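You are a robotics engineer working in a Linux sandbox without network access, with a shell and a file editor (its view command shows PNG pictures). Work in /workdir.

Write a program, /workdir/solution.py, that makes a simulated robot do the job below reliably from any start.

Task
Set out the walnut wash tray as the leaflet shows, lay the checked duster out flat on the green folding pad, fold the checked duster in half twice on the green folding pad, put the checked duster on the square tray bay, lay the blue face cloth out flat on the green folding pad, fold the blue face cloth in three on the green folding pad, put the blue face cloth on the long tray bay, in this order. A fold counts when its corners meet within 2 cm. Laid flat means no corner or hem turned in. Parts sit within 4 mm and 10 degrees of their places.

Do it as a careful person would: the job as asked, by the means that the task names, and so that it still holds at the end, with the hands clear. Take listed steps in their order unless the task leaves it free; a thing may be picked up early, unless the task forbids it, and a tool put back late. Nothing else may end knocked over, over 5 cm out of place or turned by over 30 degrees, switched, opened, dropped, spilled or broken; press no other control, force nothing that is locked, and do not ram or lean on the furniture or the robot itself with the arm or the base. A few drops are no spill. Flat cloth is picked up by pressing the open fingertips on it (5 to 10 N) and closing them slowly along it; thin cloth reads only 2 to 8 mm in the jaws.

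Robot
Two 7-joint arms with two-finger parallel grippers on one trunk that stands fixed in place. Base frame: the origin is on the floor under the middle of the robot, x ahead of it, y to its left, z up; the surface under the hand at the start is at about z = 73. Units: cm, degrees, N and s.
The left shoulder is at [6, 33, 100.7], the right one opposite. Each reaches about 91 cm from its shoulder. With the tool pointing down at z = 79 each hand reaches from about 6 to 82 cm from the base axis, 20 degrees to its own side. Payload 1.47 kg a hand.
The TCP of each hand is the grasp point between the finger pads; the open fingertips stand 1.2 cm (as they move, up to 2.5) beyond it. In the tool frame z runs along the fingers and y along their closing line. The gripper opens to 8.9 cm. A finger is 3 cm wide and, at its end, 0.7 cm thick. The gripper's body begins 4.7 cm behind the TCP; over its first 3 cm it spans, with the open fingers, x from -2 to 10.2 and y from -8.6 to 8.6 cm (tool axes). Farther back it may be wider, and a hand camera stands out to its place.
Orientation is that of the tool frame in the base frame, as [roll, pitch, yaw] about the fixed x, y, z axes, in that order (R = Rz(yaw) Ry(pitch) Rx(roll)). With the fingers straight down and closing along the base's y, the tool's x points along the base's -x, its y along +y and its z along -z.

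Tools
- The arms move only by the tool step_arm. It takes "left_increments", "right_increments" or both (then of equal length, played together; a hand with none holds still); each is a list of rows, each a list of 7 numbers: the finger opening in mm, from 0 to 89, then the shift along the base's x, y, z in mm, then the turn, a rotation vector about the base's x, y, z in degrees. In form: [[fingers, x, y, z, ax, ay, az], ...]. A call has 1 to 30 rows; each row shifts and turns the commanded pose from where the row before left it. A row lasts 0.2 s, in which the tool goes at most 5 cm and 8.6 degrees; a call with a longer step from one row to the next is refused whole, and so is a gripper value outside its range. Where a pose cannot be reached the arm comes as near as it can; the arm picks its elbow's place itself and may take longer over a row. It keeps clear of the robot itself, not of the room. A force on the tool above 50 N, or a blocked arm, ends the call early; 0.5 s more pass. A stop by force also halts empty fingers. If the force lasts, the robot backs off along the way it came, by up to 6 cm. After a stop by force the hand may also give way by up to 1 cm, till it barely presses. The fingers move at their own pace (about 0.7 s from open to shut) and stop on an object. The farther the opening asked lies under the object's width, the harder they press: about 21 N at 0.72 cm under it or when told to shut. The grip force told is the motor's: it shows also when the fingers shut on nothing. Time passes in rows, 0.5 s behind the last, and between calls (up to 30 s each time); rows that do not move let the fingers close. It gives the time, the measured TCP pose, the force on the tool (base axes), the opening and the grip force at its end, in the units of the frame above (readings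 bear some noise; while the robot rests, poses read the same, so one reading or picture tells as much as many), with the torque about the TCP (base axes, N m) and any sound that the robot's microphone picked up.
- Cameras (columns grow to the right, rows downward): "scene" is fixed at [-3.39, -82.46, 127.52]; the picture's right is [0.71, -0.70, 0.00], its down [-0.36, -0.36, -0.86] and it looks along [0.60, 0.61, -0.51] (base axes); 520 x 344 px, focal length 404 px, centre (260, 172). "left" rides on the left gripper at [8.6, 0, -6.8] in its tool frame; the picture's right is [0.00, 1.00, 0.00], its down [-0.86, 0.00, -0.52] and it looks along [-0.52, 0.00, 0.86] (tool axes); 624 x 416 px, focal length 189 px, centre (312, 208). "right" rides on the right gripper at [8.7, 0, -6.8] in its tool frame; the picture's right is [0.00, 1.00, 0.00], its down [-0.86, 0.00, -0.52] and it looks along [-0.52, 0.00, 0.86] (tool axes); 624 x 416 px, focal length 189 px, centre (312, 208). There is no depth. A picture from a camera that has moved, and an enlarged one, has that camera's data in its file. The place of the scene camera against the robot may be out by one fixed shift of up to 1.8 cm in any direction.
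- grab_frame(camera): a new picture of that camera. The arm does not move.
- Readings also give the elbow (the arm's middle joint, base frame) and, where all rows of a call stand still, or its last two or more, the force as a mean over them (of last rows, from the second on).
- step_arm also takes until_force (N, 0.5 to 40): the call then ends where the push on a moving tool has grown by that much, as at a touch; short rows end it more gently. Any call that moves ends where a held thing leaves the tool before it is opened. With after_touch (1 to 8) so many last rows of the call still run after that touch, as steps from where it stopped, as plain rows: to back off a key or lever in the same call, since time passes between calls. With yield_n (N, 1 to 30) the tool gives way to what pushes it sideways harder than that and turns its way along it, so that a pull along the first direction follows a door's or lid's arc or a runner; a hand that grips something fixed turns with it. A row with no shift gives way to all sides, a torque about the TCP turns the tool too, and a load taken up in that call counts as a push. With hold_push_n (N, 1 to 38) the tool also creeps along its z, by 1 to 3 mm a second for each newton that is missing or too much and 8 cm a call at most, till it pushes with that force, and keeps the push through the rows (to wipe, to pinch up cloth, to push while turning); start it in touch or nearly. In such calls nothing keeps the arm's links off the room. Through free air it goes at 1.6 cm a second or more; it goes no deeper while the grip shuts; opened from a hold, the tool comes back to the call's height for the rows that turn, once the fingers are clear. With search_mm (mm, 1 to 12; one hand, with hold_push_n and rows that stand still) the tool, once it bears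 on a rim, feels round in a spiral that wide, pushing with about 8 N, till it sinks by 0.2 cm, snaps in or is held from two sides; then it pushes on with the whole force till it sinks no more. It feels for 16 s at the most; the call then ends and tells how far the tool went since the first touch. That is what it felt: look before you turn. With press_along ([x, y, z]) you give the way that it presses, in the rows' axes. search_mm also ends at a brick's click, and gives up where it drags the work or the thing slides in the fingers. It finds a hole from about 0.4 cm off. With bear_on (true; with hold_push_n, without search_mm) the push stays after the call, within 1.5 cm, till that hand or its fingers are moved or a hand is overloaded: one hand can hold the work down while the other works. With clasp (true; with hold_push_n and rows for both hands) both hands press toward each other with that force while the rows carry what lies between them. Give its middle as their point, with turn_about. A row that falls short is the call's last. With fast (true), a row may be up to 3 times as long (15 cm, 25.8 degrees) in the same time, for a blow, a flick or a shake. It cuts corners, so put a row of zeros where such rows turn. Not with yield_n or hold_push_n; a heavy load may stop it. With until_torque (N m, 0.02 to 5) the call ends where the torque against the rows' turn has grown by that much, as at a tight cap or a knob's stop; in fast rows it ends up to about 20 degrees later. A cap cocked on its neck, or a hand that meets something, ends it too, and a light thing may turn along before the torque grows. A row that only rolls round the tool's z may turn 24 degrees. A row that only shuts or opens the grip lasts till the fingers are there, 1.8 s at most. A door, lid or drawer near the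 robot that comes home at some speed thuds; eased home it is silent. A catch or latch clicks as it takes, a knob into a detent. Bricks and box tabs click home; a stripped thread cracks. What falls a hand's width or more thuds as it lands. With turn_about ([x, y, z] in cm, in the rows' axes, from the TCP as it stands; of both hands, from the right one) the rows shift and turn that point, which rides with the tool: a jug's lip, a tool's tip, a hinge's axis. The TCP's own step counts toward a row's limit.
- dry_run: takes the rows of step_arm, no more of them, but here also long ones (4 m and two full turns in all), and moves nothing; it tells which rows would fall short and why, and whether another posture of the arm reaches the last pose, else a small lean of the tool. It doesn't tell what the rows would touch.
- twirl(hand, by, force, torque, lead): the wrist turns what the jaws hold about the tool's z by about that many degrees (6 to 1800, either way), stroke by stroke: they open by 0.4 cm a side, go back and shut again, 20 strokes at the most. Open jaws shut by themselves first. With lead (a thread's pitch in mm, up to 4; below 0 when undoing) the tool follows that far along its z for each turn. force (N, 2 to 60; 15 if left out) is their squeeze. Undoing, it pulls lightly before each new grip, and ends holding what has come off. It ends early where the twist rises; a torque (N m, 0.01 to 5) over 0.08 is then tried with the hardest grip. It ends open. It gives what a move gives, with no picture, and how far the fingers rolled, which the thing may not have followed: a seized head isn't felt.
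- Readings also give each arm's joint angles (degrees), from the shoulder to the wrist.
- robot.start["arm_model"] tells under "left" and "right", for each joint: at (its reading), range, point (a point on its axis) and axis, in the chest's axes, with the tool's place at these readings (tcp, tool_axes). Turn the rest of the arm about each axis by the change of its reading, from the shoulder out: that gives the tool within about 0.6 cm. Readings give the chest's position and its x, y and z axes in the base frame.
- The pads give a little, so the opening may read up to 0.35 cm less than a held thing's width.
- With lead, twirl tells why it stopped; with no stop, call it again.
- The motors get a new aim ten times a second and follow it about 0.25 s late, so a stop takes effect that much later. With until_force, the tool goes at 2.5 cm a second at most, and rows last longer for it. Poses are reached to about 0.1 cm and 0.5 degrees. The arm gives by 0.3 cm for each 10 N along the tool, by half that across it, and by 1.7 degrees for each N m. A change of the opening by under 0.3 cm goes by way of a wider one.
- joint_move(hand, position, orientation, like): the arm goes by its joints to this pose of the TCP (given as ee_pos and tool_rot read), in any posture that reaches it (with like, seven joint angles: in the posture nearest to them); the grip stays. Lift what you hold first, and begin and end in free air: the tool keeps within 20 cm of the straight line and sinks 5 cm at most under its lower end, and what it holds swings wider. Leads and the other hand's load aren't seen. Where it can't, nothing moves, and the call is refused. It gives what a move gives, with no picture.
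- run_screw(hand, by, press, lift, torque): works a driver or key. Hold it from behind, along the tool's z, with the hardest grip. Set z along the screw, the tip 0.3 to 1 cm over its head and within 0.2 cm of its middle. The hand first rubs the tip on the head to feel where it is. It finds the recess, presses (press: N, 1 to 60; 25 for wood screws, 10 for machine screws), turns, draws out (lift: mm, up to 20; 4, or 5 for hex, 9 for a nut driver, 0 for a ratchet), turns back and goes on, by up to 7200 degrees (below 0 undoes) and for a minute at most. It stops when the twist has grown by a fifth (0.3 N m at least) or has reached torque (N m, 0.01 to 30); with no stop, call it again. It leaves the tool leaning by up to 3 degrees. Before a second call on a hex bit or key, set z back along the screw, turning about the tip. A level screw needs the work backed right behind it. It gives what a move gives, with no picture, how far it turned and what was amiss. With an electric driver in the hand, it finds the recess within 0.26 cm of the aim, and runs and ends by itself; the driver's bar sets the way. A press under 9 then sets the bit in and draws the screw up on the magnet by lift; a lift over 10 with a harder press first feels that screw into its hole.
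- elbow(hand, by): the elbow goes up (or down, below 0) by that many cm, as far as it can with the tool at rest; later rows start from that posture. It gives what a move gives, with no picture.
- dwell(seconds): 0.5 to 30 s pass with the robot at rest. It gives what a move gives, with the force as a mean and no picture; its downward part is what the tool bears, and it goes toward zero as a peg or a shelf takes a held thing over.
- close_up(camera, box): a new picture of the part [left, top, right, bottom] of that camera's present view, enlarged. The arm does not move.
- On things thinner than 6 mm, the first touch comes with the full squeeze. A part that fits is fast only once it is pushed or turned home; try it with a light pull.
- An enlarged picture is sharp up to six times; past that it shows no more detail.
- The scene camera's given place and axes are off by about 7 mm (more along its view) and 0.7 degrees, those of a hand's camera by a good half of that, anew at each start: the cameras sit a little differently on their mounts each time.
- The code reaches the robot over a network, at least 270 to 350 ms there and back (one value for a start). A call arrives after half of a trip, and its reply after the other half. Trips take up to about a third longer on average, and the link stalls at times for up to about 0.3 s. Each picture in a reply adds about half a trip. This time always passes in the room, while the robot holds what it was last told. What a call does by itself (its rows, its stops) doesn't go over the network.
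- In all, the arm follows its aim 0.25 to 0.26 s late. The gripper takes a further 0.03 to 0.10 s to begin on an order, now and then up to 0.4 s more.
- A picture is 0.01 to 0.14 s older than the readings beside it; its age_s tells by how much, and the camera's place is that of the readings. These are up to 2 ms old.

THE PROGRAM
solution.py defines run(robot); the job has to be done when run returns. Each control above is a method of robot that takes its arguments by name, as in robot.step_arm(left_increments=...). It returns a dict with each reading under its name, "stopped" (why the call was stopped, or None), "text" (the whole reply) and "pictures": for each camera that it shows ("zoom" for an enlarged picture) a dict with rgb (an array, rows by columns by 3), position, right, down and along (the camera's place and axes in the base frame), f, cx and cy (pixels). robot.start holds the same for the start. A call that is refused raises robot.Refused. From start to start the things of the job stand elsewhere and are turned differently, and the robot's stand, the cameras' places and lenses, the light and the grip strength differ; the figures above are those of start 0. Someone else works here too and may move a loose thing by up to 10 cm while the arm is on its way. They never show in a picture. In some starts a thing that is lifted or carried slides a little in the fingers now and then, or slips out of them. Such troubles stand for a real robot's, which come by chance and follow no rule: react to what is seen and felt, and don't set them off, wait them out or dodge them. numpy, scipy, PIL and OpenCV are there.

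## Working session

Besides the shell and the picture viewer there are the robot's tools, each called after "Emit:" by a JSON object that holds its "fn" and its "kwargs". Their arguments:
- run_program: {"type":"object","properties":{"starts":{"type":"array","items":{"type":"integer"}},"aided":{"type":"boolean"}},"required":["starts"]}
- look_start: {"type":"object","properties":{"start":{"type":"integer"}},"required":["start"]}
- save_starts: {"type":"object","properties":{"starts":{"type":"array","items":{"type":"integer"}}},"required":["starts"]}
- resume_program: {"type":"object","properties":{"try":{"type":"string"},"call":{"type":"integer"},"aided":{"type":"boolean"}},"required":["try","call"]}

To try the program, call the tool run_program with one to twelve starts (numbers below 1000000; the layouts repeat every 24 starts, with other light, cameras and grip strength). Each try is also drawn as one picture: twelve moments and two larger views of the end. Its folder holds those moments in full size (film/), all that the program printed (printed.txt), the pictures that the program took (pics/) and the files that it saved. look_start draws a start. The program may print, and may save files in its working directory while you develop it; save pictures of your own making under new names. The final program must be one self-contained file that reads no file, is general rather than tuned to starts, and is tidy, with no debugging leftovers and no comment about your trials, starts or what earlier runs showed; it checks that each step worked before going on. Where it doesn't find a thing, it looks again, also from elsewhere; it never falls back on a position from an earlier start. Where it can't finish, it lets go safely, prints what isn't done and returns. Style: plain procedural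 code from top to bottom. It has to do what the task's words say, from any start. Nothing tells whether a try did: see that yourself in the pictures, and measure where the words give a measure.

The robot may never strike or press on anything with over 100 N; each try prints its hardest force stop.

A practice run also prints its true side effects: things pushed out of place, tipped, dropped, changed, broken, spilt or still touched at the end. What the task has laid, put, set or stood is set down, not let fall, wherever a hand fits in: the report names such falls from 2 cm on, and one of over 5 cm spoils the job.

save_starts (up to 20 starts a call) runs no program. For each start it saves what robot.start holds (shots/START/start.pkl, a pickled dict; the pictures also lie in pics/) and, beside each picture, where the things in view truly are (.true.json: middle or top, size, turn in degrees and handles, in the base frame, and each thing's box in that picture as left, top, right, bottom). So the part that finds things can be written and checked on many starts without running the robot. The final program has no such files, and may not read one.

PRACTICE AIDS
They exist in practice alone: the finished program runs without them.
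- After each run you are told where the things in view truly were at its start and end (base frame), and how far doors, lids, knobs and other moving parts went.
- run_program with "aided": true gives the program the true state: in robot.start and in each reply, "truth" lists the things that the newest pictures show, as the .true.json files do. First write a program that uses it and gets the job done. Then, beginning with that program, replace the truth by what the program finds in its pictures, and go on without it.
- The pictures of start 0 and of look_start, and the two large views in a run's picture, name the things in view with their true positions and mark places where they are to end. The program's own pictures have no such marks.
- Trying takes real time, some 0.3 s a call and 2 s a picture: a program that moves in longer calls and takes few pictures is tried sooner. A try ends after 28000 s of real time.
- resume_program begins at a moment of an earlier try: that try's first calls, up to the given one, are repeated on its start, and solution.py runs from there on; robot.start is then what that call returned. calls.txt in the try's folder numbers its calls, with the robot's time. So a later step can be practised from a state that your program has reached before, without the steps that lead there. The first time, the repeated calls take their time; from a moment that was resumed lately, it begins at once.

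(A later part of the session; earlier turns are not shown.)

```bash
cd /workdir && ls && wc -l src/* dev/*.py && cat src/a_base.py
```

```text
dev
pics
runs
shots
solution.py
src
src_v14
src_v15
src_v16
start0
   458 src/a_base.py
   556 src/b_tray.py
   648 src/c_cloth.py
   116 src/x_exp1.py
    39 src/x_exp2.py
    39 src/x_exp3.py
    48 src/x_exp4.py
     8 src/x_grip.py
    25 src/x_noise.py
    11 src/x_tray.py
    50 dev/cal.py
    19 dev/col.py
    10 dev/ed.py
    28 dev/lay.py
    90 dev/lib0.py
   275 dev/lib1.py
    16 dev/map.py
    18 dev/mm.py
    76 dev/mock.py
    17 dev/mont.py
    15 dev/off.py
    22 dev/pairs.py
    16 dev/r12.py
    10 dev/t1.py
    16 dev/t2.py
    28 dev/t3.py
    36 dev/t4.py
    78 dev/t5.py
    22 dev/t6.py
    40 dev/tray.py
    13 dev/undef.py
  2843 total
import itertools
import math
import re
from collections import namedtuple
import time, pickle  # DEV

import cv2
import numpy as np
from scipy.ndimage import gaussian_filter1d, map_coordinates
from scipy.optimize import least_squares
from scipy.spatial.transform import Rotation

# Lengths are in cm, angles in degrees, jaw openings in mm.
HANDS = ('left', 'right')
SIDE = {'left': 1, 'right': -1}
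OTHER = {'left': 'right', 'right': 'left'}
OUTWARD = {'left': 270, 'right': 90}        # yaw at which a hand's camera is on its outer side
FINGERS_DOWN = np.diag([-1.0, 1.0, -1.0])
CAMERA_PLACE = np.array([8.6, 0.0, -6.8])   # in the tool frame
TIP = 2.5                                   # the fingertips stand this far beyond the TCP
SHORTEST, LONGEST = 19.0, 62.5              # the arm's stretch from shoulder to wrist
TABLE_Z = 73.0
PAD_Z = 73.3
PAD_HALF = 17.0
PAD_COLOUR = np.array([72.0, 88.0, 80.0])   # every picture is balanced so that the pad has this colour
UP = np.array([0.0, 0.0, 1.0])
AHEAD, LEFT = np.eye(2)

state = {}


class Trouble(Exception):
    """A step did not work."""


def log(*a):  # DEV
    open('log.txt', 'a').write(f"{state['reading']['clock']:.0f}s #{state['npic']} " + ' '.join(str(np.round(x, 2).tolist()) if isinstance(x, (np.ndarray, float)) else str(x) for x in a) + '\n')  # DEV
def tell(tag):  # DEV
    r = state['reading']; log(f"[{tag}] rt={time.time()-state['t0']:.0f} L{r['left_ee_pos']} w{r['left_width']} R{r['right_ee_pos']} w{r['right_width']}")  # DEV
def truth(name):  # DEV
    t = state.get('truth', {}).get(name); return np.array([*t['centre'], t['yaw'], t['tilt']]) if t and 'centre' in t else np.zeros(5)  # DEV
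# ---------------------------------------------------------------- geometry

def unit(v):
    return np.asarray(v, float) / max(np.linalg.norm(v), 1e-9)


def norm(v):
    return float(np.linalg.norm(v))


def cross(a, b):
    return a[..., 0] * b[..., 1] - a[..., 1] * b[..., 0]


def left_of(v):
    return np.array([-v[1], v[0]])


def heading(v):
    return math.degrees(math.atan2(v[1], v[0]))


def direction(angle):
    return np.array([math.cos(math.radians(angle)), math.sin(math.radians(angle))])


def at(xy, z):
    return np.array([xy[0], xy[1], z], float)


def nearest_turn(angle, to, period):
    return to + (angle - to + period / 2) % period - period / 2


# ---------------------------------------------------------------- moving the arms
# An attitude is (yaw, lean x, lean y): the tool is turned by the yaw, which is counted on
# through the wrist's range, and its fingertips are then swung towards the lean's direction.

def tool_axes(attitude):
    lean = Rotation.from_rotvec([attitude[2], -attitude[1], 0], degrees=True)
    return (lean * Rotation.from_euler('z', attitude[0], degrees=True)).as_matrix() @ FINGERS_DOWN


def keep(reply):
    if 'left_ee_pos' in reply:
        state['reading'] = reply
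    state['replies'].append({k: v for k, v in reply.items() if k != 'pictures'})  # DEV
    state.setdefault('truth', {}).update({t['name']: t for t in reply.get('truth') or []})  # DEV
    state['npic'] += len(reply.get('pictures') or {})  # DEV
    return reply


def place(hand):
    return np.array(state['reading'][hand + '_ee_pos'], float)


def axes(hand):
    return Rotation.from_euler('xyz', state['reading'][hand + '_tool_rot'], degrees=True).as_matrix()


def jaws(hand):
    return state['reading'][hand + '_width']


def bearing(hand, point):
    return heading(np.asarray(point)[:2] - state['shoulder'][hand][:2])


def attitude_of(hand):
    """The measured attitude, with the yaw that the wrist's last joint tells."""
    fingers = axes(hand)[:, 2]
    lean = unit(fingers[:2]) * math.degrees(math.acos(np.clip(-fingers[2], -1, 1)))
    turned = Rotation.from_rotvec([-lean[1], lean[0], 0], degrees=True).as_matrix() @ axes(hand) @ FINGERS_DOWN
    wrist = bearing(hand, place(hand)) + 180 + SIDE[hand] * state['reading'][hand + '_joint angles'][6]
    return np.array([nearest_turn(heading(turned[:, 0]), wrist, 360), *lean])


def begin(robot):
    state.clear()
    state.update(robot=robot, reading=robot.start)
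    state.update(t0=time.time(), replies=[], npic=0); keep(robot.start)  # DEV
    model, chest = robot.start['arm_model'], np.array(robot.start['chest position'])
    state['shoulder'] = {hand: chest + model[hand]['point'][0] for hand in HANDS}
    state['attitude'] = {hand: attitude_of(hand) for hand in HANDS}
    state['grip'] = {hand: 89 for hand in HANDS}
    state['aim'] = {hand: place(hand) for hand in HANDS}
    state['mount'] = {hand: np.zeros(7) for hand in HANDS}
    state['gain'] = {hand: np.ones(3) for hand in HANDS}


def stretch(hand, point, attitude):
    """How far the wrist is from the shoulder."""
    fingers = tool_axes(attitude)[:, 2]
    wrist = np.asarray(point) - 24.7 * fingers - state['shoulder'][hand]
    along = wrist @ fingers
    return math.hypot(along, norm(wrist - along * fingers) - 7.6)


def in_reach(hand, point, attitude):
    return SHORTEST < stretch(hand, point, attitude) < LONGEST


def in_range(hand, point, yaw):
    """Whether the wrist can be turned to the yaw there."""
    return abs(yaw - bearing(hand, point) - 180) < 165


def leaned_to_reach(hand, point, attitude):
    """The attitude, leaned away from the shoulder or towards it as far as the point needs."""
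    away = np.r_[0, direction(bearing(hand, point))] * (1 if stretch(hand, point, attitude) > 40 else -1)
    for lean in range(0, 80, 2):
        if in_reach(hand, point, attitude + lean * away):
            return attitude + lean * away
    return attitude


def goal(point=None, yaw=None, lean=None, grip=None):
    """Where a hand is to go; what is left out stays as it is."""
    return point, yaw, lean, grip


def waypoints(legs, hands):
    """One pose and opening for each row. A leg maps hands to goals, and may give
    'step' (cm a row), 'rows' (the least number) and 'ease' (the jaws move along with the rows)."""
    now = {h: np.r_[aim(h), state['attitude'][h], state['grip'][h]] for h in hands}
    points = []
    for leg in legs:
        ends, count = {}, leg.get('rows', 1)
        for h in hands:
            end = now[h].copy()
            for part, value in zip((slice(0, 3), 3, slice(4, 6), 6), leg.get(h, goal())):
                if value is not None:
                    end[part] = value
            end[3:6] = leaned_to_reach(h, end[:3], end[3:6])
            turn = norm(end[3:6] - now[h][3:6])
            count = max(count, math.ceil(norm(end[:3] - now[h][:3]) / leg.get('step', 4.5)), math.ceil(turn / 8))
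            ends[h] = end
        for i in range(1, count + 1):
            points.append({h: now[h] + (ends[h] - now[h]) * i / count for h in hands})
            if not leg.get('ease'):
                for h in hands:
                    points[-1][h][6] = ends[h][6]
        now = ends
    return points


def aim(hand):
    """The commanded place, which the measured one scatters about by a millimetre."""
    off = state['aim'][hand] - place(hand)
    return place(hand) + 0.7 * off * (abs(off) < 0.25)


def increments(points, hands):
    """The rows that lead through the waypoints, and the waypoint that each row belongs to."""
    now = {h: (aim(h), axes(h)) for h in hands}
    rows, owners = {h: [] for h in hands}, []
    for i, point in enumerate(points):
        steps = {}
        for h in hands:
            after = point[h][:3], tool_axes(point[h][3:6])
            turn = Rotation.from_matrix(after[1] @ now[h][1].T).as_rotvec(degrees=True)
            steps[h], now[h] = np.r_[10 * (after[0] - now[h][0]), turn], after
        parts = max(1, *(math.ceil(max(norm(s[:3]) / 49.5, norm(s[3:]) / 8.55)) for s in steps.values()))
        for h in hands:
            rows[h] += [[float(np.clip(point[h][6], 0, 89)), *(steps[h] / parts).tolist()]] * parts
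        owners += [i] * parts
    return {h + '_increments': rows[h][:30] for h in hands}, owners[:31]


def move(*legs, **options):
    """Runs the legs. Returns True if a touch that was asked for ended them."""
    hands = [h for h in HANDS if any(h in leg for leg in legs)]
    points = waypoints(legs, hands)
    while points:
        rows, owners = increments(points, hands)
        reply = keep(state['robot'].step_arm(**rows, **options))
        early = re.search(r'row (\d+)', reply['text'])
        done = min(int(early.group(1)) if early else 30, len(owners))
        last = points[owners[done - 1]]
        for h in hands:
            state['aim'][h], state['attitude'][h], state['grip'][h] = last[h][:3], last[h][3:6], last[h][6]
        stopped = reply['stopped']
        if early and not stopped: log('early', reply['text'].split('\n')[-1][:110])  # DEV
        if stopped and ('as was asked' in stopped or 'it sank' in stopped):
            return True
        if stopped and ('held' in state or 'left the tool' not in stopped):
            for h in hands:
                state['attitude'][h] = attitude_of(h)
            raise Trouble(stopped)
        points = points[owners[done - 1] + 1:] if early or done == len(owners) else points[owners[done]:]
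    if 'hold_push_n' not in options:
        for h in hands:
            off = Rotation.from_matrix(axes(h) @ tool_axes(last[h][3:6]).T).magnitude()
            if norm(place(h) - last[h][:3]) > 2 or math.degrees(off) > 8:
                state['attitude'][h] = attitude_of(h)
                log('short', h, last[h], place(h), state['attitude'][h], state['reading'][h + '_joint angles'])  # DEV
                raise Trouble('the %s hand did not get there' % h)
    return False


def tidy_posture(hand):
    """Brings the elbow up over the line from shoulder to hand, if the arm can."""
    side, angle = SIDE[hand], bearing(hand, place(hand))
    joints = state['reading'][hand + '_joint angles']
    if abs(joints[2]) < 40:
        return
    like = [-side * angle, 0, 0, 120, 0, 60, side * (state['attitude'][hand][0] - angle - 180)]
    try:
        keep(state['robot'].joint_move(hand=hand, position=place(hand).tolist(), like=[float(a) for a in like],
                                       orientation=list(state['reading'][hand + '_tool_rot'])))
    except state['robot'].Refused:
        return
    state['attitude'][hand] = attitude_of(hand)


def yaw_to_close_along(hand, point, closing, prefer):
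    """The yaw, within the wrist's range, at which the jaws close along that direction."""
    middle = bearing(hand, point) + 180
    yaw = nearest_turn(heading(closing) + 90, prefer, 180)
    return yaw - 180 * np.sign(yaw - middle) if abs(yaw - middle) > 168 else yaw


def park(hand):
    """A goal that keeps the hand high up and to its own side of the pad."""
    pad = state['pad']
    return goal([min(pad[0] - 5, 40), pad[1] + 33 * SIDE[hand], 104], OUTWARD[hand], (0, 0), 89)


# ---------------------------------------------------------------- cameras

def project(pic, points):
    d = np.asarray(points, float) - pic['position']
    depth = d @ pic['along']
    return np.stack([pic['cx'] + pic['f'] * (d @ pic['right']) / depth,
                     pic['cy'] + pic['f'] * (d @ pic['down']) / depth], -1)


def rays(pic, pixels):
    pixels = np.asarray(pixels, float)
    return pic['along'] + ((pixels[..., :1] - pic['cx']) * pic['right']
                           + (pixels[..., 1:] - pic['cy']) * pic['down']) / pic['f']


def on_plane(pic, pixels, z):
    d = rays(pic, pixels)
    return (pic['position'] + d * (z - pic['position'][2]) / d[..., 2:])[..., :2]


def triangulate(pics, pixels):
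    a, b = np.zeros((3, 3)), np.zeros(3)
    for pic, pixel in zip(pics, pixels):
        d = unit(rays(pic, pixel))
        across = np.eye(3) - np.outer(d, d)
        a += across
        b += across @ pic['position']
    return np.linalg.solve(a, b)


def remounted(pic, mount):
    """The picture with its camera shifted, turned and refocused by the mount's seven errors."""
    frame = np.stack([pic['right'], pic['down'], pic['along']], 1)
    right, down, along = (frame @ Rotation.from_rotvec(mount[3:6], degrees=True).as_matrix()).T
    return dict(pic, position=pic['position'] + frame @ mount[:3], right=right, down=down, along=along,
                f=pic['f'] * (1 + mount[6] / 100))


def develop(hand, pic):
    pic = dict(pic, **{key: np.array(pic[key], float) for key in ('position', 'right', 'down', 'along')})
    pic['rgb'] = (np.asarray(pic['rgb']) * state['gain'][hand]).astype(np.float32)
    return remounted(pic, state['mount'][hand])


def picture(hand):
    return develop(hand, keep(state['robot'].grab_frame(camera=hand))['pictures'][hand])


def close_up(hand, point, half):
    """An enlarged picture that takes in so many cm above and below the point."""
    frame = axes(hand)
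    view = dict(position=place(hand) + frame @ CAMERA_PLACE, right=frame[:, 1], down=frame @ [-0.856, 0, -0.517],
                along=frame @ [-0.517, 0, 0.856], f=189.3, cx=312, cy=208)
    rows = min(half * view['f'] / ((np.asarray(point) - view['position']) @ view['along']), 207)
    size = np.array([1.5 * rows, rows])
    middle = np.clip(project(view, point), size, [624, 416] - size)
    box = [int(v) for v in np.r_[middle - size, middle + size]]
    return develop(hand, keep(state['robot'].close_up(camera=hand, box=box))['pictures']['zoom'])


def viewpoint(point, height, yaw, tip=20):
    """A goal with the camera straight over the point; tip swings the fingers towards the camera's side."""
    lean = -tip * direction(yaw)
    return goal(np.asarray(point) + height * UP - tool_axes([yaw, *lean]) @ CAMERA_PLACE, yaw, lean, 89)


def sample(pic, image, points):
    """The image's values where the points appear; not a number outside the picture."""
    pixels = project(pic, points) - 0.5
    return map_coordinates(image, [pixels[..., 1], pixels[..., 0]], order=1, cval=np.nan)


def hues(pic, blur=0.8):
    """How much redder and how much bluer than green each pixel is (logarithms), and its green."""
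    rgb = cv2.GaussianBlur(pic['rgb'], (0, 0), blur) + 2
    return np.log(rgb[..., 0] / rgb[..., 1]), np.log(rgb[..., 2] / rgb[..., 1]), rgb[..., 1]


def patches(mask, least):
    """The connected parts of the mask that have so many pixels, largest first."""
    count, labels, stats, _ = cv2.connectedComponentsWithStats(mask.astype(np.uint8))
    order = 1 + np.argsort(-stats[1:, cv2.CC_STAT_AREA])
    return [labels == i for i in order if stats[i, cv2.CC_STAT_AREA] >= least]


def border(mask):
    lines = cv2.findContours(mask.astype(np.uint8), cv2.RETR_EXTERNAL, cv2.CHAIN_APPROX_NONE)[0]
    return max(lines, key=len)[:, 0] + 0.5


def all_pixels(pic):
    rows, columns = pic['rgb'].shape[:2]
    return np.stack(np.meshgrid(np.arange(columns), np.arange(rows)), -1) + 0.5


# ---------------------------------------------------------------- the pad, and the cameras' mounts

def rough_pad(pic):
    """Middle and turn of the dark green square in the picture, or None."""
    red, blue, green = hues(pic, 1.5)
    bright = (green > np.percentile(green, 70)) & (pic['rgb'].max(2) < 250)
    if not bright.any():
        return None
    red, blue, green = red - np.median(red[bright]), blue - np.median(blue[bright]), green / np.median(green[bright])
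    for patch in patches((abs(red + 0.27) < 0.13) & (abs(blue - 0.05) < 0.1) & (green > 0.2) & (green < 0.7), 1500):
        middle, size, turn = cv2.minAreaRect(on_plane(pic, border(patch), PAD_Z).astype(np.float32))
        if max(abs(size[0] - 2 * PAD_HALF), abs(size[1] - 2 * PAD_HALF)) < 4:
            return np.array([*middle, nearest_turn(turn, 0, 90)])
    return None


def pad_edges(pad):
    """Points along the pad's four edges, and their outward normals."""
    normals = np.repeat([direction(pad[2] + 90 * k) for k in range(4)], 40, 0)
    along = np.tile(np.linspace(-16, 16, 40), 4)[:, None]
    return pad[:2] + PAD_HALF * normals + along * normals[:, ::-1] * [-1, 1], normals


def pad_edge_pixels(pic, pad, reach):
    """Where the pad gives way to the table near each edge point, and at which points this is seen."""
    points, normals = pad_edges(pad)
    lines = points[:, None] + normals[:, None] * np.arange(-reach, reach, 0.04)[:, None]
    lines = np.dstack([lines, np.full(lines.shape[:2], PAD_Z)])
    red, green = sample(pic, pic['rgb'][..., 0], lines), sample(pic, pic['rgb'][..., 1], lines)
    inside, outside = red[:, :3].mean(1), red[:, -3:].mean(1)
    seen = np.nonzero((green[:, :3].mean(1) > 1.1 * inside) & (inside > 25) & (outside > 1.8 * inside)
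                      & (green[:, -3:].mean(1) > 0.8 * outside))[0]
    half, red, pixels = (inside + outside)[seen] / 2, red[seen], project(pic, lines[seen])
    row, i = np.arange(len(seen)), np.argmax(red > half[:, None], 1).clip(1)
    part = ((half - red[row, i - 1]) / np.maximum(red[row, i] - red[row, i - 1], 1e-3)).clip(0, 1)
    return pixels[row, i - 1] + (pixels[row, i] - pixels[row, i - 1]) * part[:, None], seen


def fit_mount(pics, pad):
    """The mount errors and the pad's place that best explain the pad's edges in the pictures."""
    fit = np.r_[np.zeros(7), pad, PAD_Z]
    for reach in (1.8, 0.9, 0.7):
        found = [pad_edge_pixels(remounted(pic, fit[:7]), fit[7:10], reach) for pic in pics]

        def misfit(x):
            points, normals = pad_edges(x[7:10])
            gaps = [((on_plane(remounted(pic, x[:7]), pixels, x[10]) - points[seen]) * normals[seen]).sum(1)
                    for pic, (pixels, seen) in zip(pics, found)]
            return np.r_[np.concatenate(gaps) / 0.03, x[:6] / 0.5, x[6] / 2, (x[10] - PAD_Z) / 0.1]

        result = least_squares(misfit, fit, loss='soft_l1')
        fit = result.x
    log('mount', fit, [len(s) for _, s in found], float(np.median(abs(result.fun)) * 0.03))  # DEV
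    if min(len(seen) for _, seen in found) < 40 or np.median(abs(result.fun)) > 3:
        raise Trouble('the edges of the pad are not clear')
    return fit[:7], fit[7:10]


def find_pad(hand):
    """Looks down on the table from several places until the pad shows."""
    for x, y in ((42, 0), (42, 15), (42, -15), (32, 0), (52, 0)):
        move({hand: viewpoint([x, y, PAD_Z], 38, OUTWARD[hand], 15)})
        pad = rough_pad(picture(hand))
        if pad is not None:
            return pad
    raise Trouble('the green pad was not found')


def calibrate(hand):
    """Balances the hand camera's colours on the pad, and finds its mount errors from three views of it."""
    pad, side, pics = state['pad'], SIDE[hand], []
    for shift, height, yaw, tip in (((0, 3 * side), 36, OUTWARD[hand], 15), ((8, 0), 25, 180, -5),
                                    ((0, -3 * side), 32, 360 - OUTWARD[hand], 30)):
        move({hand: viewpoint(at(pad[:2] + shift, PAD_Z), height, yaw, tip)})
        pics.append(picture(hand))
    grid = np.array([at(pad[:2] + [x, y], PAD_Z) for x in range(-10, 11, 2) for y in range(-10, 11, 2)])
    gain = PAD_COLOUR / [np.nanmedian(sample(pics[0], pics[0]['rgb'][..., k], grid)) for k in range(3)]
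    pics = [dict(pic, rgb=(pic['rgb'] * gain).astype(np.float32)) for pic in pics]
    state['mount'][hand], state['pad'] = fit_mount(pics, pad)
    state['gain'][hand] = gain


def get_ready():
    """Finds the pad and calibrates both hand cameras on it."""
    move({h: goal([38, 38 * SIDE[h], 104], lean=(0, 0), grip=89) for h in HANDS})
    move({h: goal(yaw=OUTWARD[h]) for h in HANDS})
    for hand in HANDS:
        tidy_posture(hand)
    state['pad'] = find_pad('left')
    for hand in HANDS:
        calibrate(hand)
        move({hand: park(hand)})
```

```bash
cd /workdir && cat src/c_cloth.py | head -520
```

```text
# ---------------------------------------------------------------- seeing cloth

DUSTER, FACE_CLOTH = 'checked duster', 'blue face cloth'
CLOTH_SIZE = {DUSTER: 28.0, FACE_CLOTH: 26.0}
CLOTH_Z = PAD_Z + 0.2
BITE = 3.2      # so much of a hem is taken between the jaws


def cloth_mask(pic, cloth, where=True):
    red, blue, green = hues(pic)
    if cloth == DUSTER:
        mask = (red > 0.12) & (blue > 0.02 - 0.25 * red) & (red > blue)
    else:
        mask = (blue > 0.1) & (red < -0.1) & (red > -0.4 - 2 * blue)
    mask &= (pic['rgb'].max(2) > 35) & where
    found = patches(cv2.morphologyEx(mask.astype(np.uint8), cv2.MORPH_CLOSE, np.ones((5, 5), np.uint8)), 150)
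    return found[0] if found else None


def outline(pic, cloth, z=CLOTH_Z):
    """The cloth's outline on the table, anticlockwise with a point every millimetre, or None."""
    ground = on_plane(pic, all_pixels(pic), z) - state['pad'][:2]
    mask = cloth_mask(pic, cloth, (abs(ground[..., 0] - 3) < 28) & (abs(ground[..., 1]) < 60))
    if mask is None:
        return None
    line = gaussian_filter1d(on_plane(pic, border(mask), z), 1.0, axis=0, mode='wrap')
    if cross(line, np.roll(line, -1, 0)).sum() < 0:
        line = line[::-1]
    line = np.vstack([line, line[:1]])
    run = np.r_[0, np.cumsum(np.linalg.norm(np.diff(line, axis=0), axis=1))]
    return np.stack([np.interp(np.arange(0, run[-1], 0.1), run, line[:, k]) for k in range(2)], 1)


def area(line):
    return cross(line, np.roll(line, -1, 0)).sum() / 2


def straight_line(points):
    """A point on the best line through the points, its direction, and their scatter about it."""
    middle = points.mean(0)
    _, spread, ways = np.linalg.svd(points - middle, full_matrices=False)
    return middle, ways[0], spread[1] / math.sqrt(len(points))


def corners(line):
    """The outline's convex corners, each with a 'flaw' that is small for a true corner of the cloth."""
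    count, found = len(line), []
    before, after = line - np.roll(line, 15, 0), np.roll(line, -15, 0) - line
    turn = np.degrees(np.arctan2(cross(before, after), (before * after).sum(1)))
    for i in np.nonzero(turn > 40)[0]:
        if turn[i] < turn[(i + np.arange(-15, 16)) % count].max():
            continue
        (m0, back, r0), (m1, on, r1) = [straight_line(line[(i + way * np.arange(5, 35)) % count]) for way in (-1, 1)]
        back, on = back * np.sign(back @ (m0 - line[i])), on * np.sign(on @ (m1 - line[i]))
        if abs(cross(back, on)) < 0.3:
            continue
        point = m0 + back * cross(m1 - m0, on) / cross(back, on)
        angle = math.degrees(math.acos(back @ on))
        flaw = abs(angle - 90) / 20 + max(r0, r1) / 0.12 + norm(point - line[i]) / 0.6
        found.append(dict(index=i, point=point, back=back, on=on, angle=angle, flaw=flaw))
    return found


def quadrangle(line):
    """The four corners, anticlockwise, in which the outline's straightened sides meet."""
    box = cv2.boxPoints(cv2.minAreaRect(line.astype(np.float32))).astype(float)
    if area(box) < 0:
        box = box[::-1]
    ends = [int(np.argmin(np.linalg.norm(line - corner, axis=1))) for corner in box]
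    sides = []
    for first, last in zip(ends, np.roll(ends, -1)):
        count = (last - first) % len(line)
        if count < 20:
            return box
        sides.append(straight_line(line[(first + np.arange(count // 10, count - count // 10)) % len(line)]))
    points = []
    for (m0, d0, _), (m1, d1, _) in zip(sides[-1:] + sides[:-1], sides):
        if abs(cross(d0, d1)) < 0.5:
            return box
        points.append(m0 + d0 * cross(m1 - m0, d1) / cross(d0, d1))
    return np.array(points)


def side_lengths(quad):
    return np.linalg.norm(np.roll(quad, -1, 0) - quad, axis=1)


def corner_gaps(line, quad):
    return np.array([np.linalg.norm(line - corner, axis=1).min() for corner in quad])


def hems(quad):
    """Each side's two ends and its outward normal."""
    return [(np.array([first, last]), -left_of(unit(last - first))) for first, last in zip(quad, np.roll(quad, -1, 0))]


def hem_facing(quad, way):
    return max(hems(quad), key=lambda hem: hem[1] @ way)


def depth_in(line, point):
    return cv2.pointPolygonTest(line.astype(np.float32), (float(point[0]), float(point[1])), True)


def work_place():
    return np.array([max(state['pad'][0], 42), state['pad'][1]])


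def look_at(cloth, point, z=CLOTH_Z, half=21):
    """Both hands draw back, and the cloth's outline is taken from over the point."""
    hand = 'left' if point[1] > state['pad'][1] - 15 else 'right'
    view = viewpoint(at(point - 2 * AHEAD, PAD_Z), 15 + 1.1 * half, 180)
    move({hand: goal(at(place(hand), view[0][2])), OTHER[hand]: park(OTHER[hand])}, {hand: view})
    line = outline(close_up(hand, at(point, PAD_Z), half), cloth, z)
    if line is not None:  # DEV
        q = quadrangle(line); p = state['pad'][:2]; log('LOOK area', round(area(line)), 'sides', side_lengths(q).round(1), 'gaps', corner_gaps(line, q).round(1), 'mid', (q.mean(0) - p).round(1), 'K', [(*(k['point'] - p).round().astype(int).tolist(), round(k['angle']), round(float(k['flaw']), 1)) for k in corners(line)])  # DEV
        t = state['truth'].get(cloth)  # DEV
        if t: log('TRUE', (np.array(t['corners']) - at(p, PAD_Z)).round(1), 'top', round(t['top_z'] - PAD_Z, 1))  # DEV
    return line


def find_cloth(cloth, shift=(0, 0)):
    """The cloth's outline from straight above. It is looked for first at the shift from the pad, then all over the table."""
    for shift in (shift, (2, 26), (16, 30), (0, 0), (-4, -32), (18, 0), (4, 48)):
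        point = state['pad'][:2] + shift
        for _ in range(3):
            line = look_at(cloth, point)
            if line is None or area(line) < 40:
                break
            if abs(line - point).max() < 19:
                return line
            point = (line.min(0) + line.max(0)) / 2
        else:
            return line
    raise Trouble('the %s was not found' % cloth)


# ---------------------------------------------------------------- handling cloth

def holds_cloth(*hands):
    return all(jaws(hand) > 0.07 for hand in hands)


def tips(hand, point, height, yaw, lean=(0, 0)):
    """A goal with the fingertips so high over the point. If the reach needs it, the hand leans across its closing line."""
    for extra in sorted(range(-56, 57, 2), key=abs) + [0]:
        attitude = np.r_[yaw, lean + extra * direction(yaw)]
        frame = tool_axes(attitude)
        tcp = at(point, PAD_Z + height + 1.5 * abs(frame[2, 0])) - TIP * frame[:, 2]
        if stretch(hand, tcp, attitude) < LONGEST:
            break
    return goal(tcp, yaw, attitude[1:])


def with_grip(goals, grip):
    return {hand: (*rest, grip) for hand, (*rest, _) in goals.items()}


def shifted(shift, hands=HANDS):
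    return {hand: goal(aim(hand) + shift) for hand in hands}


def approach(pose, opening):
    """Brings the fingertips just over the cloth. pose(height) gives the hands' goals. Of two hands, the left goes first."""
    above = with_grip(pose(7), opening)
    for hand in HANDS:
        if hand not in above and state['grip'][hand] > 5 and norm(place(hand) - park(hand)[0]) > 5:
            move({hand: park(hand)})
    if len(above) > 1 and abs(above['right'][1] - OUTWARD['right']) + abs(above['left'][1] - OUTWARD['left']) > 60:
        move({**above, 'right': goal([above['right'][0][0], *place('right')[1:]], min(above['right'][1], 270))})
    move(above, pose(0.7))


def pinch(pose, opening, outward=None):
    """Presses the open fingertips on the cloth and closes them along it; a hand that catches nothing tries again.
    At a hem, whose outward normal is given for each hand, the inner finger stays where it is."""
    hands = list(pose(0))
    for wider, push in ((0, 7), (7, 9), (14, 9)):
        sweep = {h: at(outward[h] * (opening + wider) / 20, 0) if outward else 0 for h in hands}
        approach(lambda height: {h: (point + sweep[h], *rest) for h, (point, *rest) in pose(height).items() if h in hands}, opening + wider)
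        move({**shifted(0, hands), 'rows': 3}, {**{h: goal(aim(h) - sweep[h], grip=0) for h in hands}, 'rows': 9, 'ease': True},
             {'rows': 1}, hold_push_n=push)
        tell('pinched')  # DEV
        hands = [h for h in hands if not holds_cloth(h)]
        if not hands:
            return
        log('MISS', hands)  # DEV
        move(shifted(2 * UP, hands))
    raise Trouble('the cloth was not caught')


def splay_for(span):
    """How far each of two hands has to lean outward when their fingertips are so close."""
    return 2.9 * (15 + 5 * any(flip % 360 for flip in state['flip'].values()) - span)


def abreast(middle, height, span, angle=90, lean=(0, 0), splay=0):
    """Goals for both hands side by side, the left hand at that angle from the right one; with no span, for the right alone."""
    way, splay = direction(angle), max(splay, splay_for(span)) if span else 0
    return {h: tips(h, middle + SIDE[h] * span / 2 * way, height, OUTWARD[h] + angle - 90 + state['flip'][h],
                    np.asarray(lean) - SIDE[h] * splay * way) for h in (HANDS if span else ['right'])}


def stand_abreast(ends, prefer=90, flip=360):
    """The middle, span and angle for a hand at each end. A wrist that is short of range is turned on by the flip."""
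    middle, span, angle = np.mean(ends, 0), norm(ends[1] - ends[0]), nearest_turn(heading(ends[1] - ends[0]), prefer, 180)
    state['flip'] = {}
    for h in HANDS:
        point, yaw = middle + SIDE[h] * span / 2 * direction(angle), OUTWARD[h] + angle - 90
        state['flip'][h] = next((-SIDE[h] * by for by in (0, flip) if in_range(h, point, yaw - SIDE[h] * by)), -SIDE[h] * 180)
    return middle, span, angle


def draw_down(pose, end, ahead, hang, drag=3):
    """Legs that lay hanging cloth down by drawing it along. pose(place, height) gives the hands' goals."""
    return [pose(end - (hang + drag + 2) * ahead, hang + 4), {**pose(end - (hang + drag) * ahead, hang + 0.5), 'step': 2.5},
            {**pose(end - 2 * ahead, 2.5), 'step': 3}]


def let_go(hands, ahead, opening=45):
    """Opens the jaws while the hands go on a little, so that the rear fingers leave the cloth in place, and lifts them."""
    move({**with_grip(shifted(at(ahead * opening / 25, 0), hands), opening), 'rows': 5, 'ease': True},
         shifted(at(ahead * opening / 25, 9), hands))


def shake(hands):
    move(*[shifted(at(shift * AHEAD, 0), hands) for shift in (2.2, -2.2, 2.2, -2.2, 0)], {'rows': 5})


def put_down_anyhow():
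    """Lowers whatever cloth the hands hold onto the pad and lets go."""
    holders = [h for h in HANDS if state['grip'][h] < 5 and holds_cloth(h)]
    free = [h for h in HANDS if h not in holders]
    if free:
        move({**{h: goal(grip=89 if place(h)[2] > 82 else 30) for h in free}, 'rows': 3},
             {h: goal(at(place(h), max(place(h)[2], 90))) for h in free}, {h: park(h) for h in free})
    if holders:
        middle, span = work_place(), 20 * (len(holders) - 1)
        move({h: goal(at(place(h), max(place(h)[2], 104))) for h in holders},
             *[{h: tips(h, middle + [x, SIDE[h] * span / 2], height, OUTWARD[h]) for h in holders} for x, height in ((-10, 28), (8, 3))])
        let_go(holders, AHEAD, 60)


# ---------------------------------------------------------------- laying cloth out flat

def hanging_place():
    return np.array([min(state['pad'][0] - 3, 42), state['pad'][1], 122.0])


def inward(hand, lean):
    return 0, -SIDE[hand] * lean


def pick_up_heap(line):
    """A hand takes the heap near its outermost lobe and holds it up over the pad. Returns that hand."""
    pad, hand = state['pad'][:2], 'left' if line[:, 1].mean() > state['pad'][1] - 15 else 'right'
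    reach = np.linalg.norm(line - line.mean(0), axis=1) - 100 * (line[:, 0] < max(pad[0] - PAD_HALF, 27))
    lobe = line[np.argmax(reach)]
    way = unit(line[np.linalg.norm(line - lobe, axis=1) < 6].mean(0) - lobe)
    spot = lobe + 4 * way
    yaw = yaw_to_close_along(hand, spot, left_of(way), 180 + 45 * SIDE[hand])
    pinch(lambda height: {hand: tips(hand, spot, height, yaw)}, 60)
    move({hand: goal(at(spot, 104))}, {hand: goal(hanging_place(), OUTWARD[hand], inward(hand, 35))})
    return hand


def lowest_pixel(pic, cloth):
    mask = cloth_mask(pic, cloth)
    if mask is None:
        raise Trouble('the hanging cloth is not seen')
    pixels = all_pixels(pic)[mask]
    ray = rays(pic, pixels)
    slope = ray[:, 2] / np.abs(ray[:, 1])
    return pixels[slope < slope.min() + 1.5 / pic['f']].mean(0)


def take_lowest_point(hand, cloth, deeper):
    """The hand takes the lowest point of the cloth that hangs from the other. Returns the hanging length."""
    side, top = SIDE[hand], place(OTHER[hand])
    attitude = OUTWARD[hand], inward(hand, 70)
    move({hand: goal([top[0], top[1] + 22 * side, 98], *attitude, 89)})
    pic = picture(hand)
    ray = rays(pic, lowest_pixel(pic, cloth))
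    height = max(pic['position'][2] + ray[2] * (top[1] - pic['position'][1]) / ray[1] + 5.5, 91)
    pics = []
    for shift in (-7, 7):
        move({hand: goal([top[0] + shift, top[1] + 15 * side, height])})
        pics.append(picture(hand))
    tip = triangulate(pics, [lowest_pixel(pic, cloth) for pic in pics])
    log('tip', tip, 'len', norm(tip - top))  # DEV
    if norm((tip - top)[:2]) > 16 or not 12 < top[2] - tip[2] < 42:
        raise Trouble('the lowest point of the cloth is not clear')
    fingers = axes(hand)[:, 2]
    spot = tip + (0.7 + 0.6 * deeper) * UP + (deeper - 0.5) * fingers
    move({hand: goal(spot - 8 * fingers, grip=80)}, {hand: goal(spot), 'step': 3}, {hand: goal(grip=0), 'rows': 5})
    tell('took')  # DEV
    return norm(tip - top)


def hand_over(hand):
    """The hand that holds the low end goes up, while the other comes down and lets go."""
    giver, start, top = OTHER[hand], place(hand), hanging_place()
    span, legs = 0.85 * norm(start - place(giver)), []
    for part, angle in ((0.5, 55), (1, 110)):
        point = start + (top - start) * part
        apart = span * np.array([0, SIDE[giver] * math.sin(math.radians(angle)), math.cos(math.radians(angle))])
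        legs.append({hand: goal(point, lean=inward(hand, 70 - 35 * part)), 'step': 4,
                     giver: goal(point + apart, lean=inward(giver, 35))})
    move(*legs)
    move({giver: goal(grip=70), 'rows': 3}, {giver: goal(place(giver) + [0, 6 * SIDE[giver], 2])})
    shake([hand])


def take_opposite_corners(cloth, holder):
    """The hands take the lowest point in turn, until the cloth hangs at the length of its diagonal."""
    hand, taken, missed = OTHER[holder], 0, 0
    while missed < 3:
        if not holds_cloth(OTHER[hand]):
            raise Trouble('the cloth is not in the jaws')
        length = take_lowest_point(hand, cloth, 1.5 * missed)
        if not holds_cloth(hand):
            missed += 1
            move({hand: goal(grip=89), 'rows': 3}, {hand: goal(place(hand) + [0, 9 * SIDE[hand], 2])})
            continue
        taken, missed = taken + 1, 0
        if (taken > 1 and length > 1.05 * CLOTH_SIZE[cloth]) or taken == 4:
            return
        hand_over(hand)
        hand = OTHER[hand]
    raise Trouble('no corner was caught')


def take_apex(cloth, span):
    """Lays the cloth as a triangle from its diagonal, and the right hand goes over to the apex. Returns the taut span."""
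    pad, size = state['pad'][:2], CLOTH_SIZE[cloth]
    end = np.array([max(pad[0] - 12, 33), pad[1]])
    move(*draw_down(lambda xy, height: abreast(xy, height, span, splay=20), end, -AHEAD, 0.6 * size, 4),
         {**abreast(end, 0.5, span, splay=20), 'step': 2})
    move({'right': goal(grip=40), 'rows': 3}, {'right': goal(place('right') + [0, -3, 8])})
    for inset, opening in ((2.0, 45), (2.8, 55), (3.5, 60)):
        move({'right': viewpoint(at(pad + [1, -6], PAD_Z), 32, OUTWARD['right'], 15)})
        line = outline(close_up('right', at(pad + [1, 0], PAD_Z), 20), cloth)
        found = [] if line is None else corners(line)
        log('apex', [(*(k['point'] - pad).round().astype(int).tolist(), round(k['angle']), round(float(k['flaw']), 1), round(norm(k['point'] - place('left')[:2]))) for k in found])  # DEV
        found = [k for k in found if norm(k['point'] - place('left')[:2]) > 0.6 * size]
        if not found or not holds_cloth('left'):
            raise Trouble('no corner shows')
        apex = max(found, key=lambda k: k['point'][0] - 2 * k['flaw'])
        spot = line[apex['index']] + inset * (apex['on'] + apex['back'])
        yaw = yaw_to_close_along('right', spot, apex['back'], 90)
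        pinch(lambda height: {'right': tips('right', spot, height, yaw)}, opening)
        move(shifted(at(unit(place('left')[:2] - spot), 3), ['right']))
        if jaws('right') > 0.12:
            break
        let_go(['right'], 0 * AHEAD)
    else:
        raise Trouble('the corner was not caught')
    span = norm(place('left') - place('right'))
    move(shifted(10 * UP), abreast(hanging_place()[:2], size + 6, span))
    if not holds_cloth(*HANDS):
        raise Trouble('a corner slipped')
    move({**{h: goal(place(h) + [0, 4 * SIDE[h], 0]) for h in HANDS}, 'rows': 13}, until_force=2.5)
    tell('taut')  # DEV
    return norm(place('left') - place('right')) - 0.7


def lay_from_hem(cloth, span, ahead):
    """Lays out the cloth that hangs from two neighbouring corners."""
    hang = CLOTH_SIZE[cloth] - BITE
    end = work_place() + ahead * (hang - CLOTH_SIZE[cloth] / 2)
    move(abreast(hanging_place()[:2], hang + 7, span))
    shake(HANDS)
    if not holds_cloth(*HANDS):
        raise Trouble('a corner slipped')
    move(*draw_down(lambda xy, height: abreast(xy, height, span), end, ahead, hang), {**abreast(end, 0.5, span), 'step': 1})
    peek()  # DEV
    let_go(HANDS, ahead)
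    return ahead


def lay_from_heap(cloth, line):
    """Finds two neighbouring corners of the heap and lays the cloth out from them. Returns the direction of laying."""
    state['flip'] = {hand: 0 for hand in HANDS}
    take_opposite_corners(cloth, pick_up_heap(line))
    low = min(HANDS, key=lambda h: place(h)[2])
    span, middle = norm(place('left') - place('right')), at(state['pad'][:2] + [4, 0], 105)
    apart = span * np.array([0, 0.33 * SIDE[low], -0.3])
    move({low: goal(middle + apart, lean=inward(low, 50)), OTHER[low]: goal(middle - apart, lean=inward(OTHER[low], 30))})
    span = take_apex(cloth, span - 2)
    if span > 1.05 * CLOTH_SIZE[cloth]:
        span = take_apex(cloth, span)
    return lay_from_hem(cloth, span, AHEAD)


def best_hem(cloth, line, trailing):
    """The ends and the outward normal of the straight edge that looks most like a whole hem, or None."""
    size, best = CLOTH_SIZE[cloth], None
    for first, last in itertools.permutations(corners(line), 2):
        ends = np.array([first['point'], last['point']])
        length, way = norm(ends[1] - ends[0]), unit(ends[1] - ends[0])
        between = np.roll(line, -first['index'], 0)[:(last['index'] - first['index']) % len(line)]
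        bow = np.abs(cross(between - ends[0], way)).max()
        flaw = min(first['flaw'], 4) + min(last['flaw'], 4) + bow + 0.6 * abs(length - size) + 1.5 * left_of(way) @ trailing
        if 0.65 * size < length < 1.08 * size and bow < 2.5 and min(first['flaw'], last['flaw']) < 3 and (best is None or flaw < best[0]):
            best = flaw, ends, -left_of(way)
    log('hem', best and (round(float(best[0]), 1), (best[1] - state['pad'][:2]).round().tolist()))  # DEV
    return best and best[1:]


def lay_again(cloth, line, ends, normal):
    """Takes the cloth up by the ends of a hem and lays it out again, the other way up. Returns the direction of laying."""
    way = unit(ends[1] - ends[0])
    spots = [next((end + sign * way * inset for inset in np.arange(1.8, 6, 0.3)
                   if depth_in(line, end + sign * way * inset - 3.6 * normal) > 1.2), end + sign * way * 6) - BITE * normal
             for end, sign in zip(ends, (1, -1))]
    middle, span, angle = stand_abreast(spots, 90 - 20 * np.sign(np.mean(ends, 0)[1]), 180)
    pinch(lambda height: abreast(middle, height, span, angle), 45, dict.fromkeys(HANDS, normal))
    move(abreast(middle - 2 * normal, 4, span, angle))
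    if not holds_cloth(*HANDS):
        let_go(HANDS, normal)
        raise Trouble('the hem was not caught')
    move(*[abreast(hanging_place()[:2], CLOTH_SIZE[cloth] + 2, span, turned) for turned in np.linspace(angle, 90, 4)])
    return lay_from_hem(cloth, span, -state.get('turned', 1) * AHEAD * np.sign(direction(angle - 90) @ normal))


def lay_by_flange(cloth, line, way, ahead):
    """The pinch leaves the hem standing up. Taken by this flange, the cloth is laid out once more without a new crease."""
    ends, normal = hem_facing(quadrangle(line), way)
    middle, span, angle = stand_abreast(drawn_in(ends, 2.3) - 0.6 * normal)
    approach(lambda height: abreast(middle, height, span, angle), 40)
    move(abreast(middle, 0.3, span, angle), {**with_grip(abreast(middle, 0.3, span, angle), 0), 'rows': 6, 'ease': True})
    tell('flange')  # DEV
    peek()  # DEV
    move(abreast(middle - 2 * normal, 4, span, angle))
    if not holds_cloth(*HANDS):
        let_go(HANDS, normal)
        raise Trouble('the hem was not caught')
    hang = CLOTH_SIZE[cloth] - 1.4
    end = work_place() + ahead * (hang - CLOTH_SIZE[cloth] / 2)

    def pose(point, height, lean=(0, 0)):
        return abreast(point, height, span, 90, lean)

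    move(pose(hanging_place()[:2], hang + 5))
    move(*draw_down(pose, end, ahead, hang), {**pose(end, 0.7), 'step': 1})
    peek()  # DEV
    let_go(HANDS, ahead)


def iron(line, way):
    ends, normal = hem_facing(quadrangle(line), way)
    hand = 'left' if state['pad'][1] > 0 else 'right'
    first, last = sorted(drawn_in(ends, 0.3), key=lambda p: p[1] * SIDE[hand])
    yaw = nearest_turn(heading(normal), 180, 180)
    approach(lambda height: {hand: tips(hand, first - 3 * normal, height, yaw)}, 0)
    move({hand: tips(hand, first - 3 * normal, 0.3, yaw)}, {hand: tips(hand, first + 0.5 * normal, 0.3, yaw), 'step': 0.7},
         {hand: tips(hand, (first + last) / 2 + 0.5 * normal, 0.3, yaw), 'step': 1})
    peek([hand])  # DEV
    move({hand: tips(hand, last + 0.5 * normal, 0.3, yaw), 'step': 1}, {hand: tips(hand, last + 1.5 * normal, 8, yaw)})


def smooth(line, way, inset, by):
    """Presses the fingertips on the two corners of the hem that faces that way, and draws them outward."""
    ends, normal = hem_facing(quadrangle(line), way)
    along = unit(ends[1] - ends[0])
    spots = [end + 2.2 * sign * along for end, sign in zip(ends, (1, -1))]
    spots = [next((spot - back * normal for back in np.arange(-1, 4, 0.1) if depth_in(line, spot - back * normal) > inset), spot) for spot in spots]
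    middle, span, angle = stand_abreast(spots)
    approach(lambda height: abreast(middle, height, span, angle), 0)
    move({**shifted(0), 'rows': 3}, {**shifted(at(by * normal, 0)), 'step': 0.6}, hold_push_n=5)
    peek()  # DEV
    move(shifted(8 * UP))


def fits(line, length, width, slack):
    """Whether the outline is a rectangle of that size, with whole corners."""
    quad = quadrangle(line)
    sides = np.sort(side_lengths(quad))
    return abs(sides - [width, width, length, length]).max() < slack and corner_gaps(line, quad).max() < 0.7 * slack


def lay_flat(cloth, line):
    """Works on the cloth until its outline is the whole square, on the pad. Returns the outline."""
    size, ahead, before, near = CLOTH_SIZE[cloth], None, 0, 0
    for _ in range(24):
        if fits(line, size, size, 1.0) and abs(line - state['pad'][:2]).max() < PAD_HALF + 0.3:
            return line
        covered = area(line) / size ** 2
        if state['reading']['clock'] > state.get('limit', 1e9) + 100 * (covered < 0.87): return line  # DEV
        state['ahead'] = AHEAD if ahead is None else ahead  # DEV
        if ahead is not None and before and covered > 0.86 and fits(line, size - 1, size - 1, 2.2): return line  # DEV
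        try:
            hem = covered > max(0.53, min(before + 0.03, 0.8)) and best_hem(cloth, line, 0 * AHEAD if ahead is None else -ahead)
            before, ahead = covered if hem else 0, None
            log('RELAY' if hem else 'HEAP')  # DEV
            ahead = lay_again(cloth, line, *hem) if hem else lay_from_heap(cloth, line)
        except Trouble as trouble:
            log('TROUBLE', trouble)  # DEV
            put_down_anyhow()
        line = find_cloth(cloth)
    raise Trouble('the %s would not lie flat' % cloth)


# ---------------------------------------------------------------- folding, and into the tray

def fold_line(line, ahead, share):
    """The ends of the line across the cloth that lies at this share of its length in that direction."""
    quad = quadrangle(line)
    rear, front = hem_facing(quad, -ahead)[0], hem_facing(quad, ahead)[0][::-1]
    return rear + (front - rear) * share


def drawn_in(ends, by):
    way = unit(ends[1] - ends[0])
    return ends + [by * way, -by * way]


def lift_by_line(spots, hang, prefer):
```

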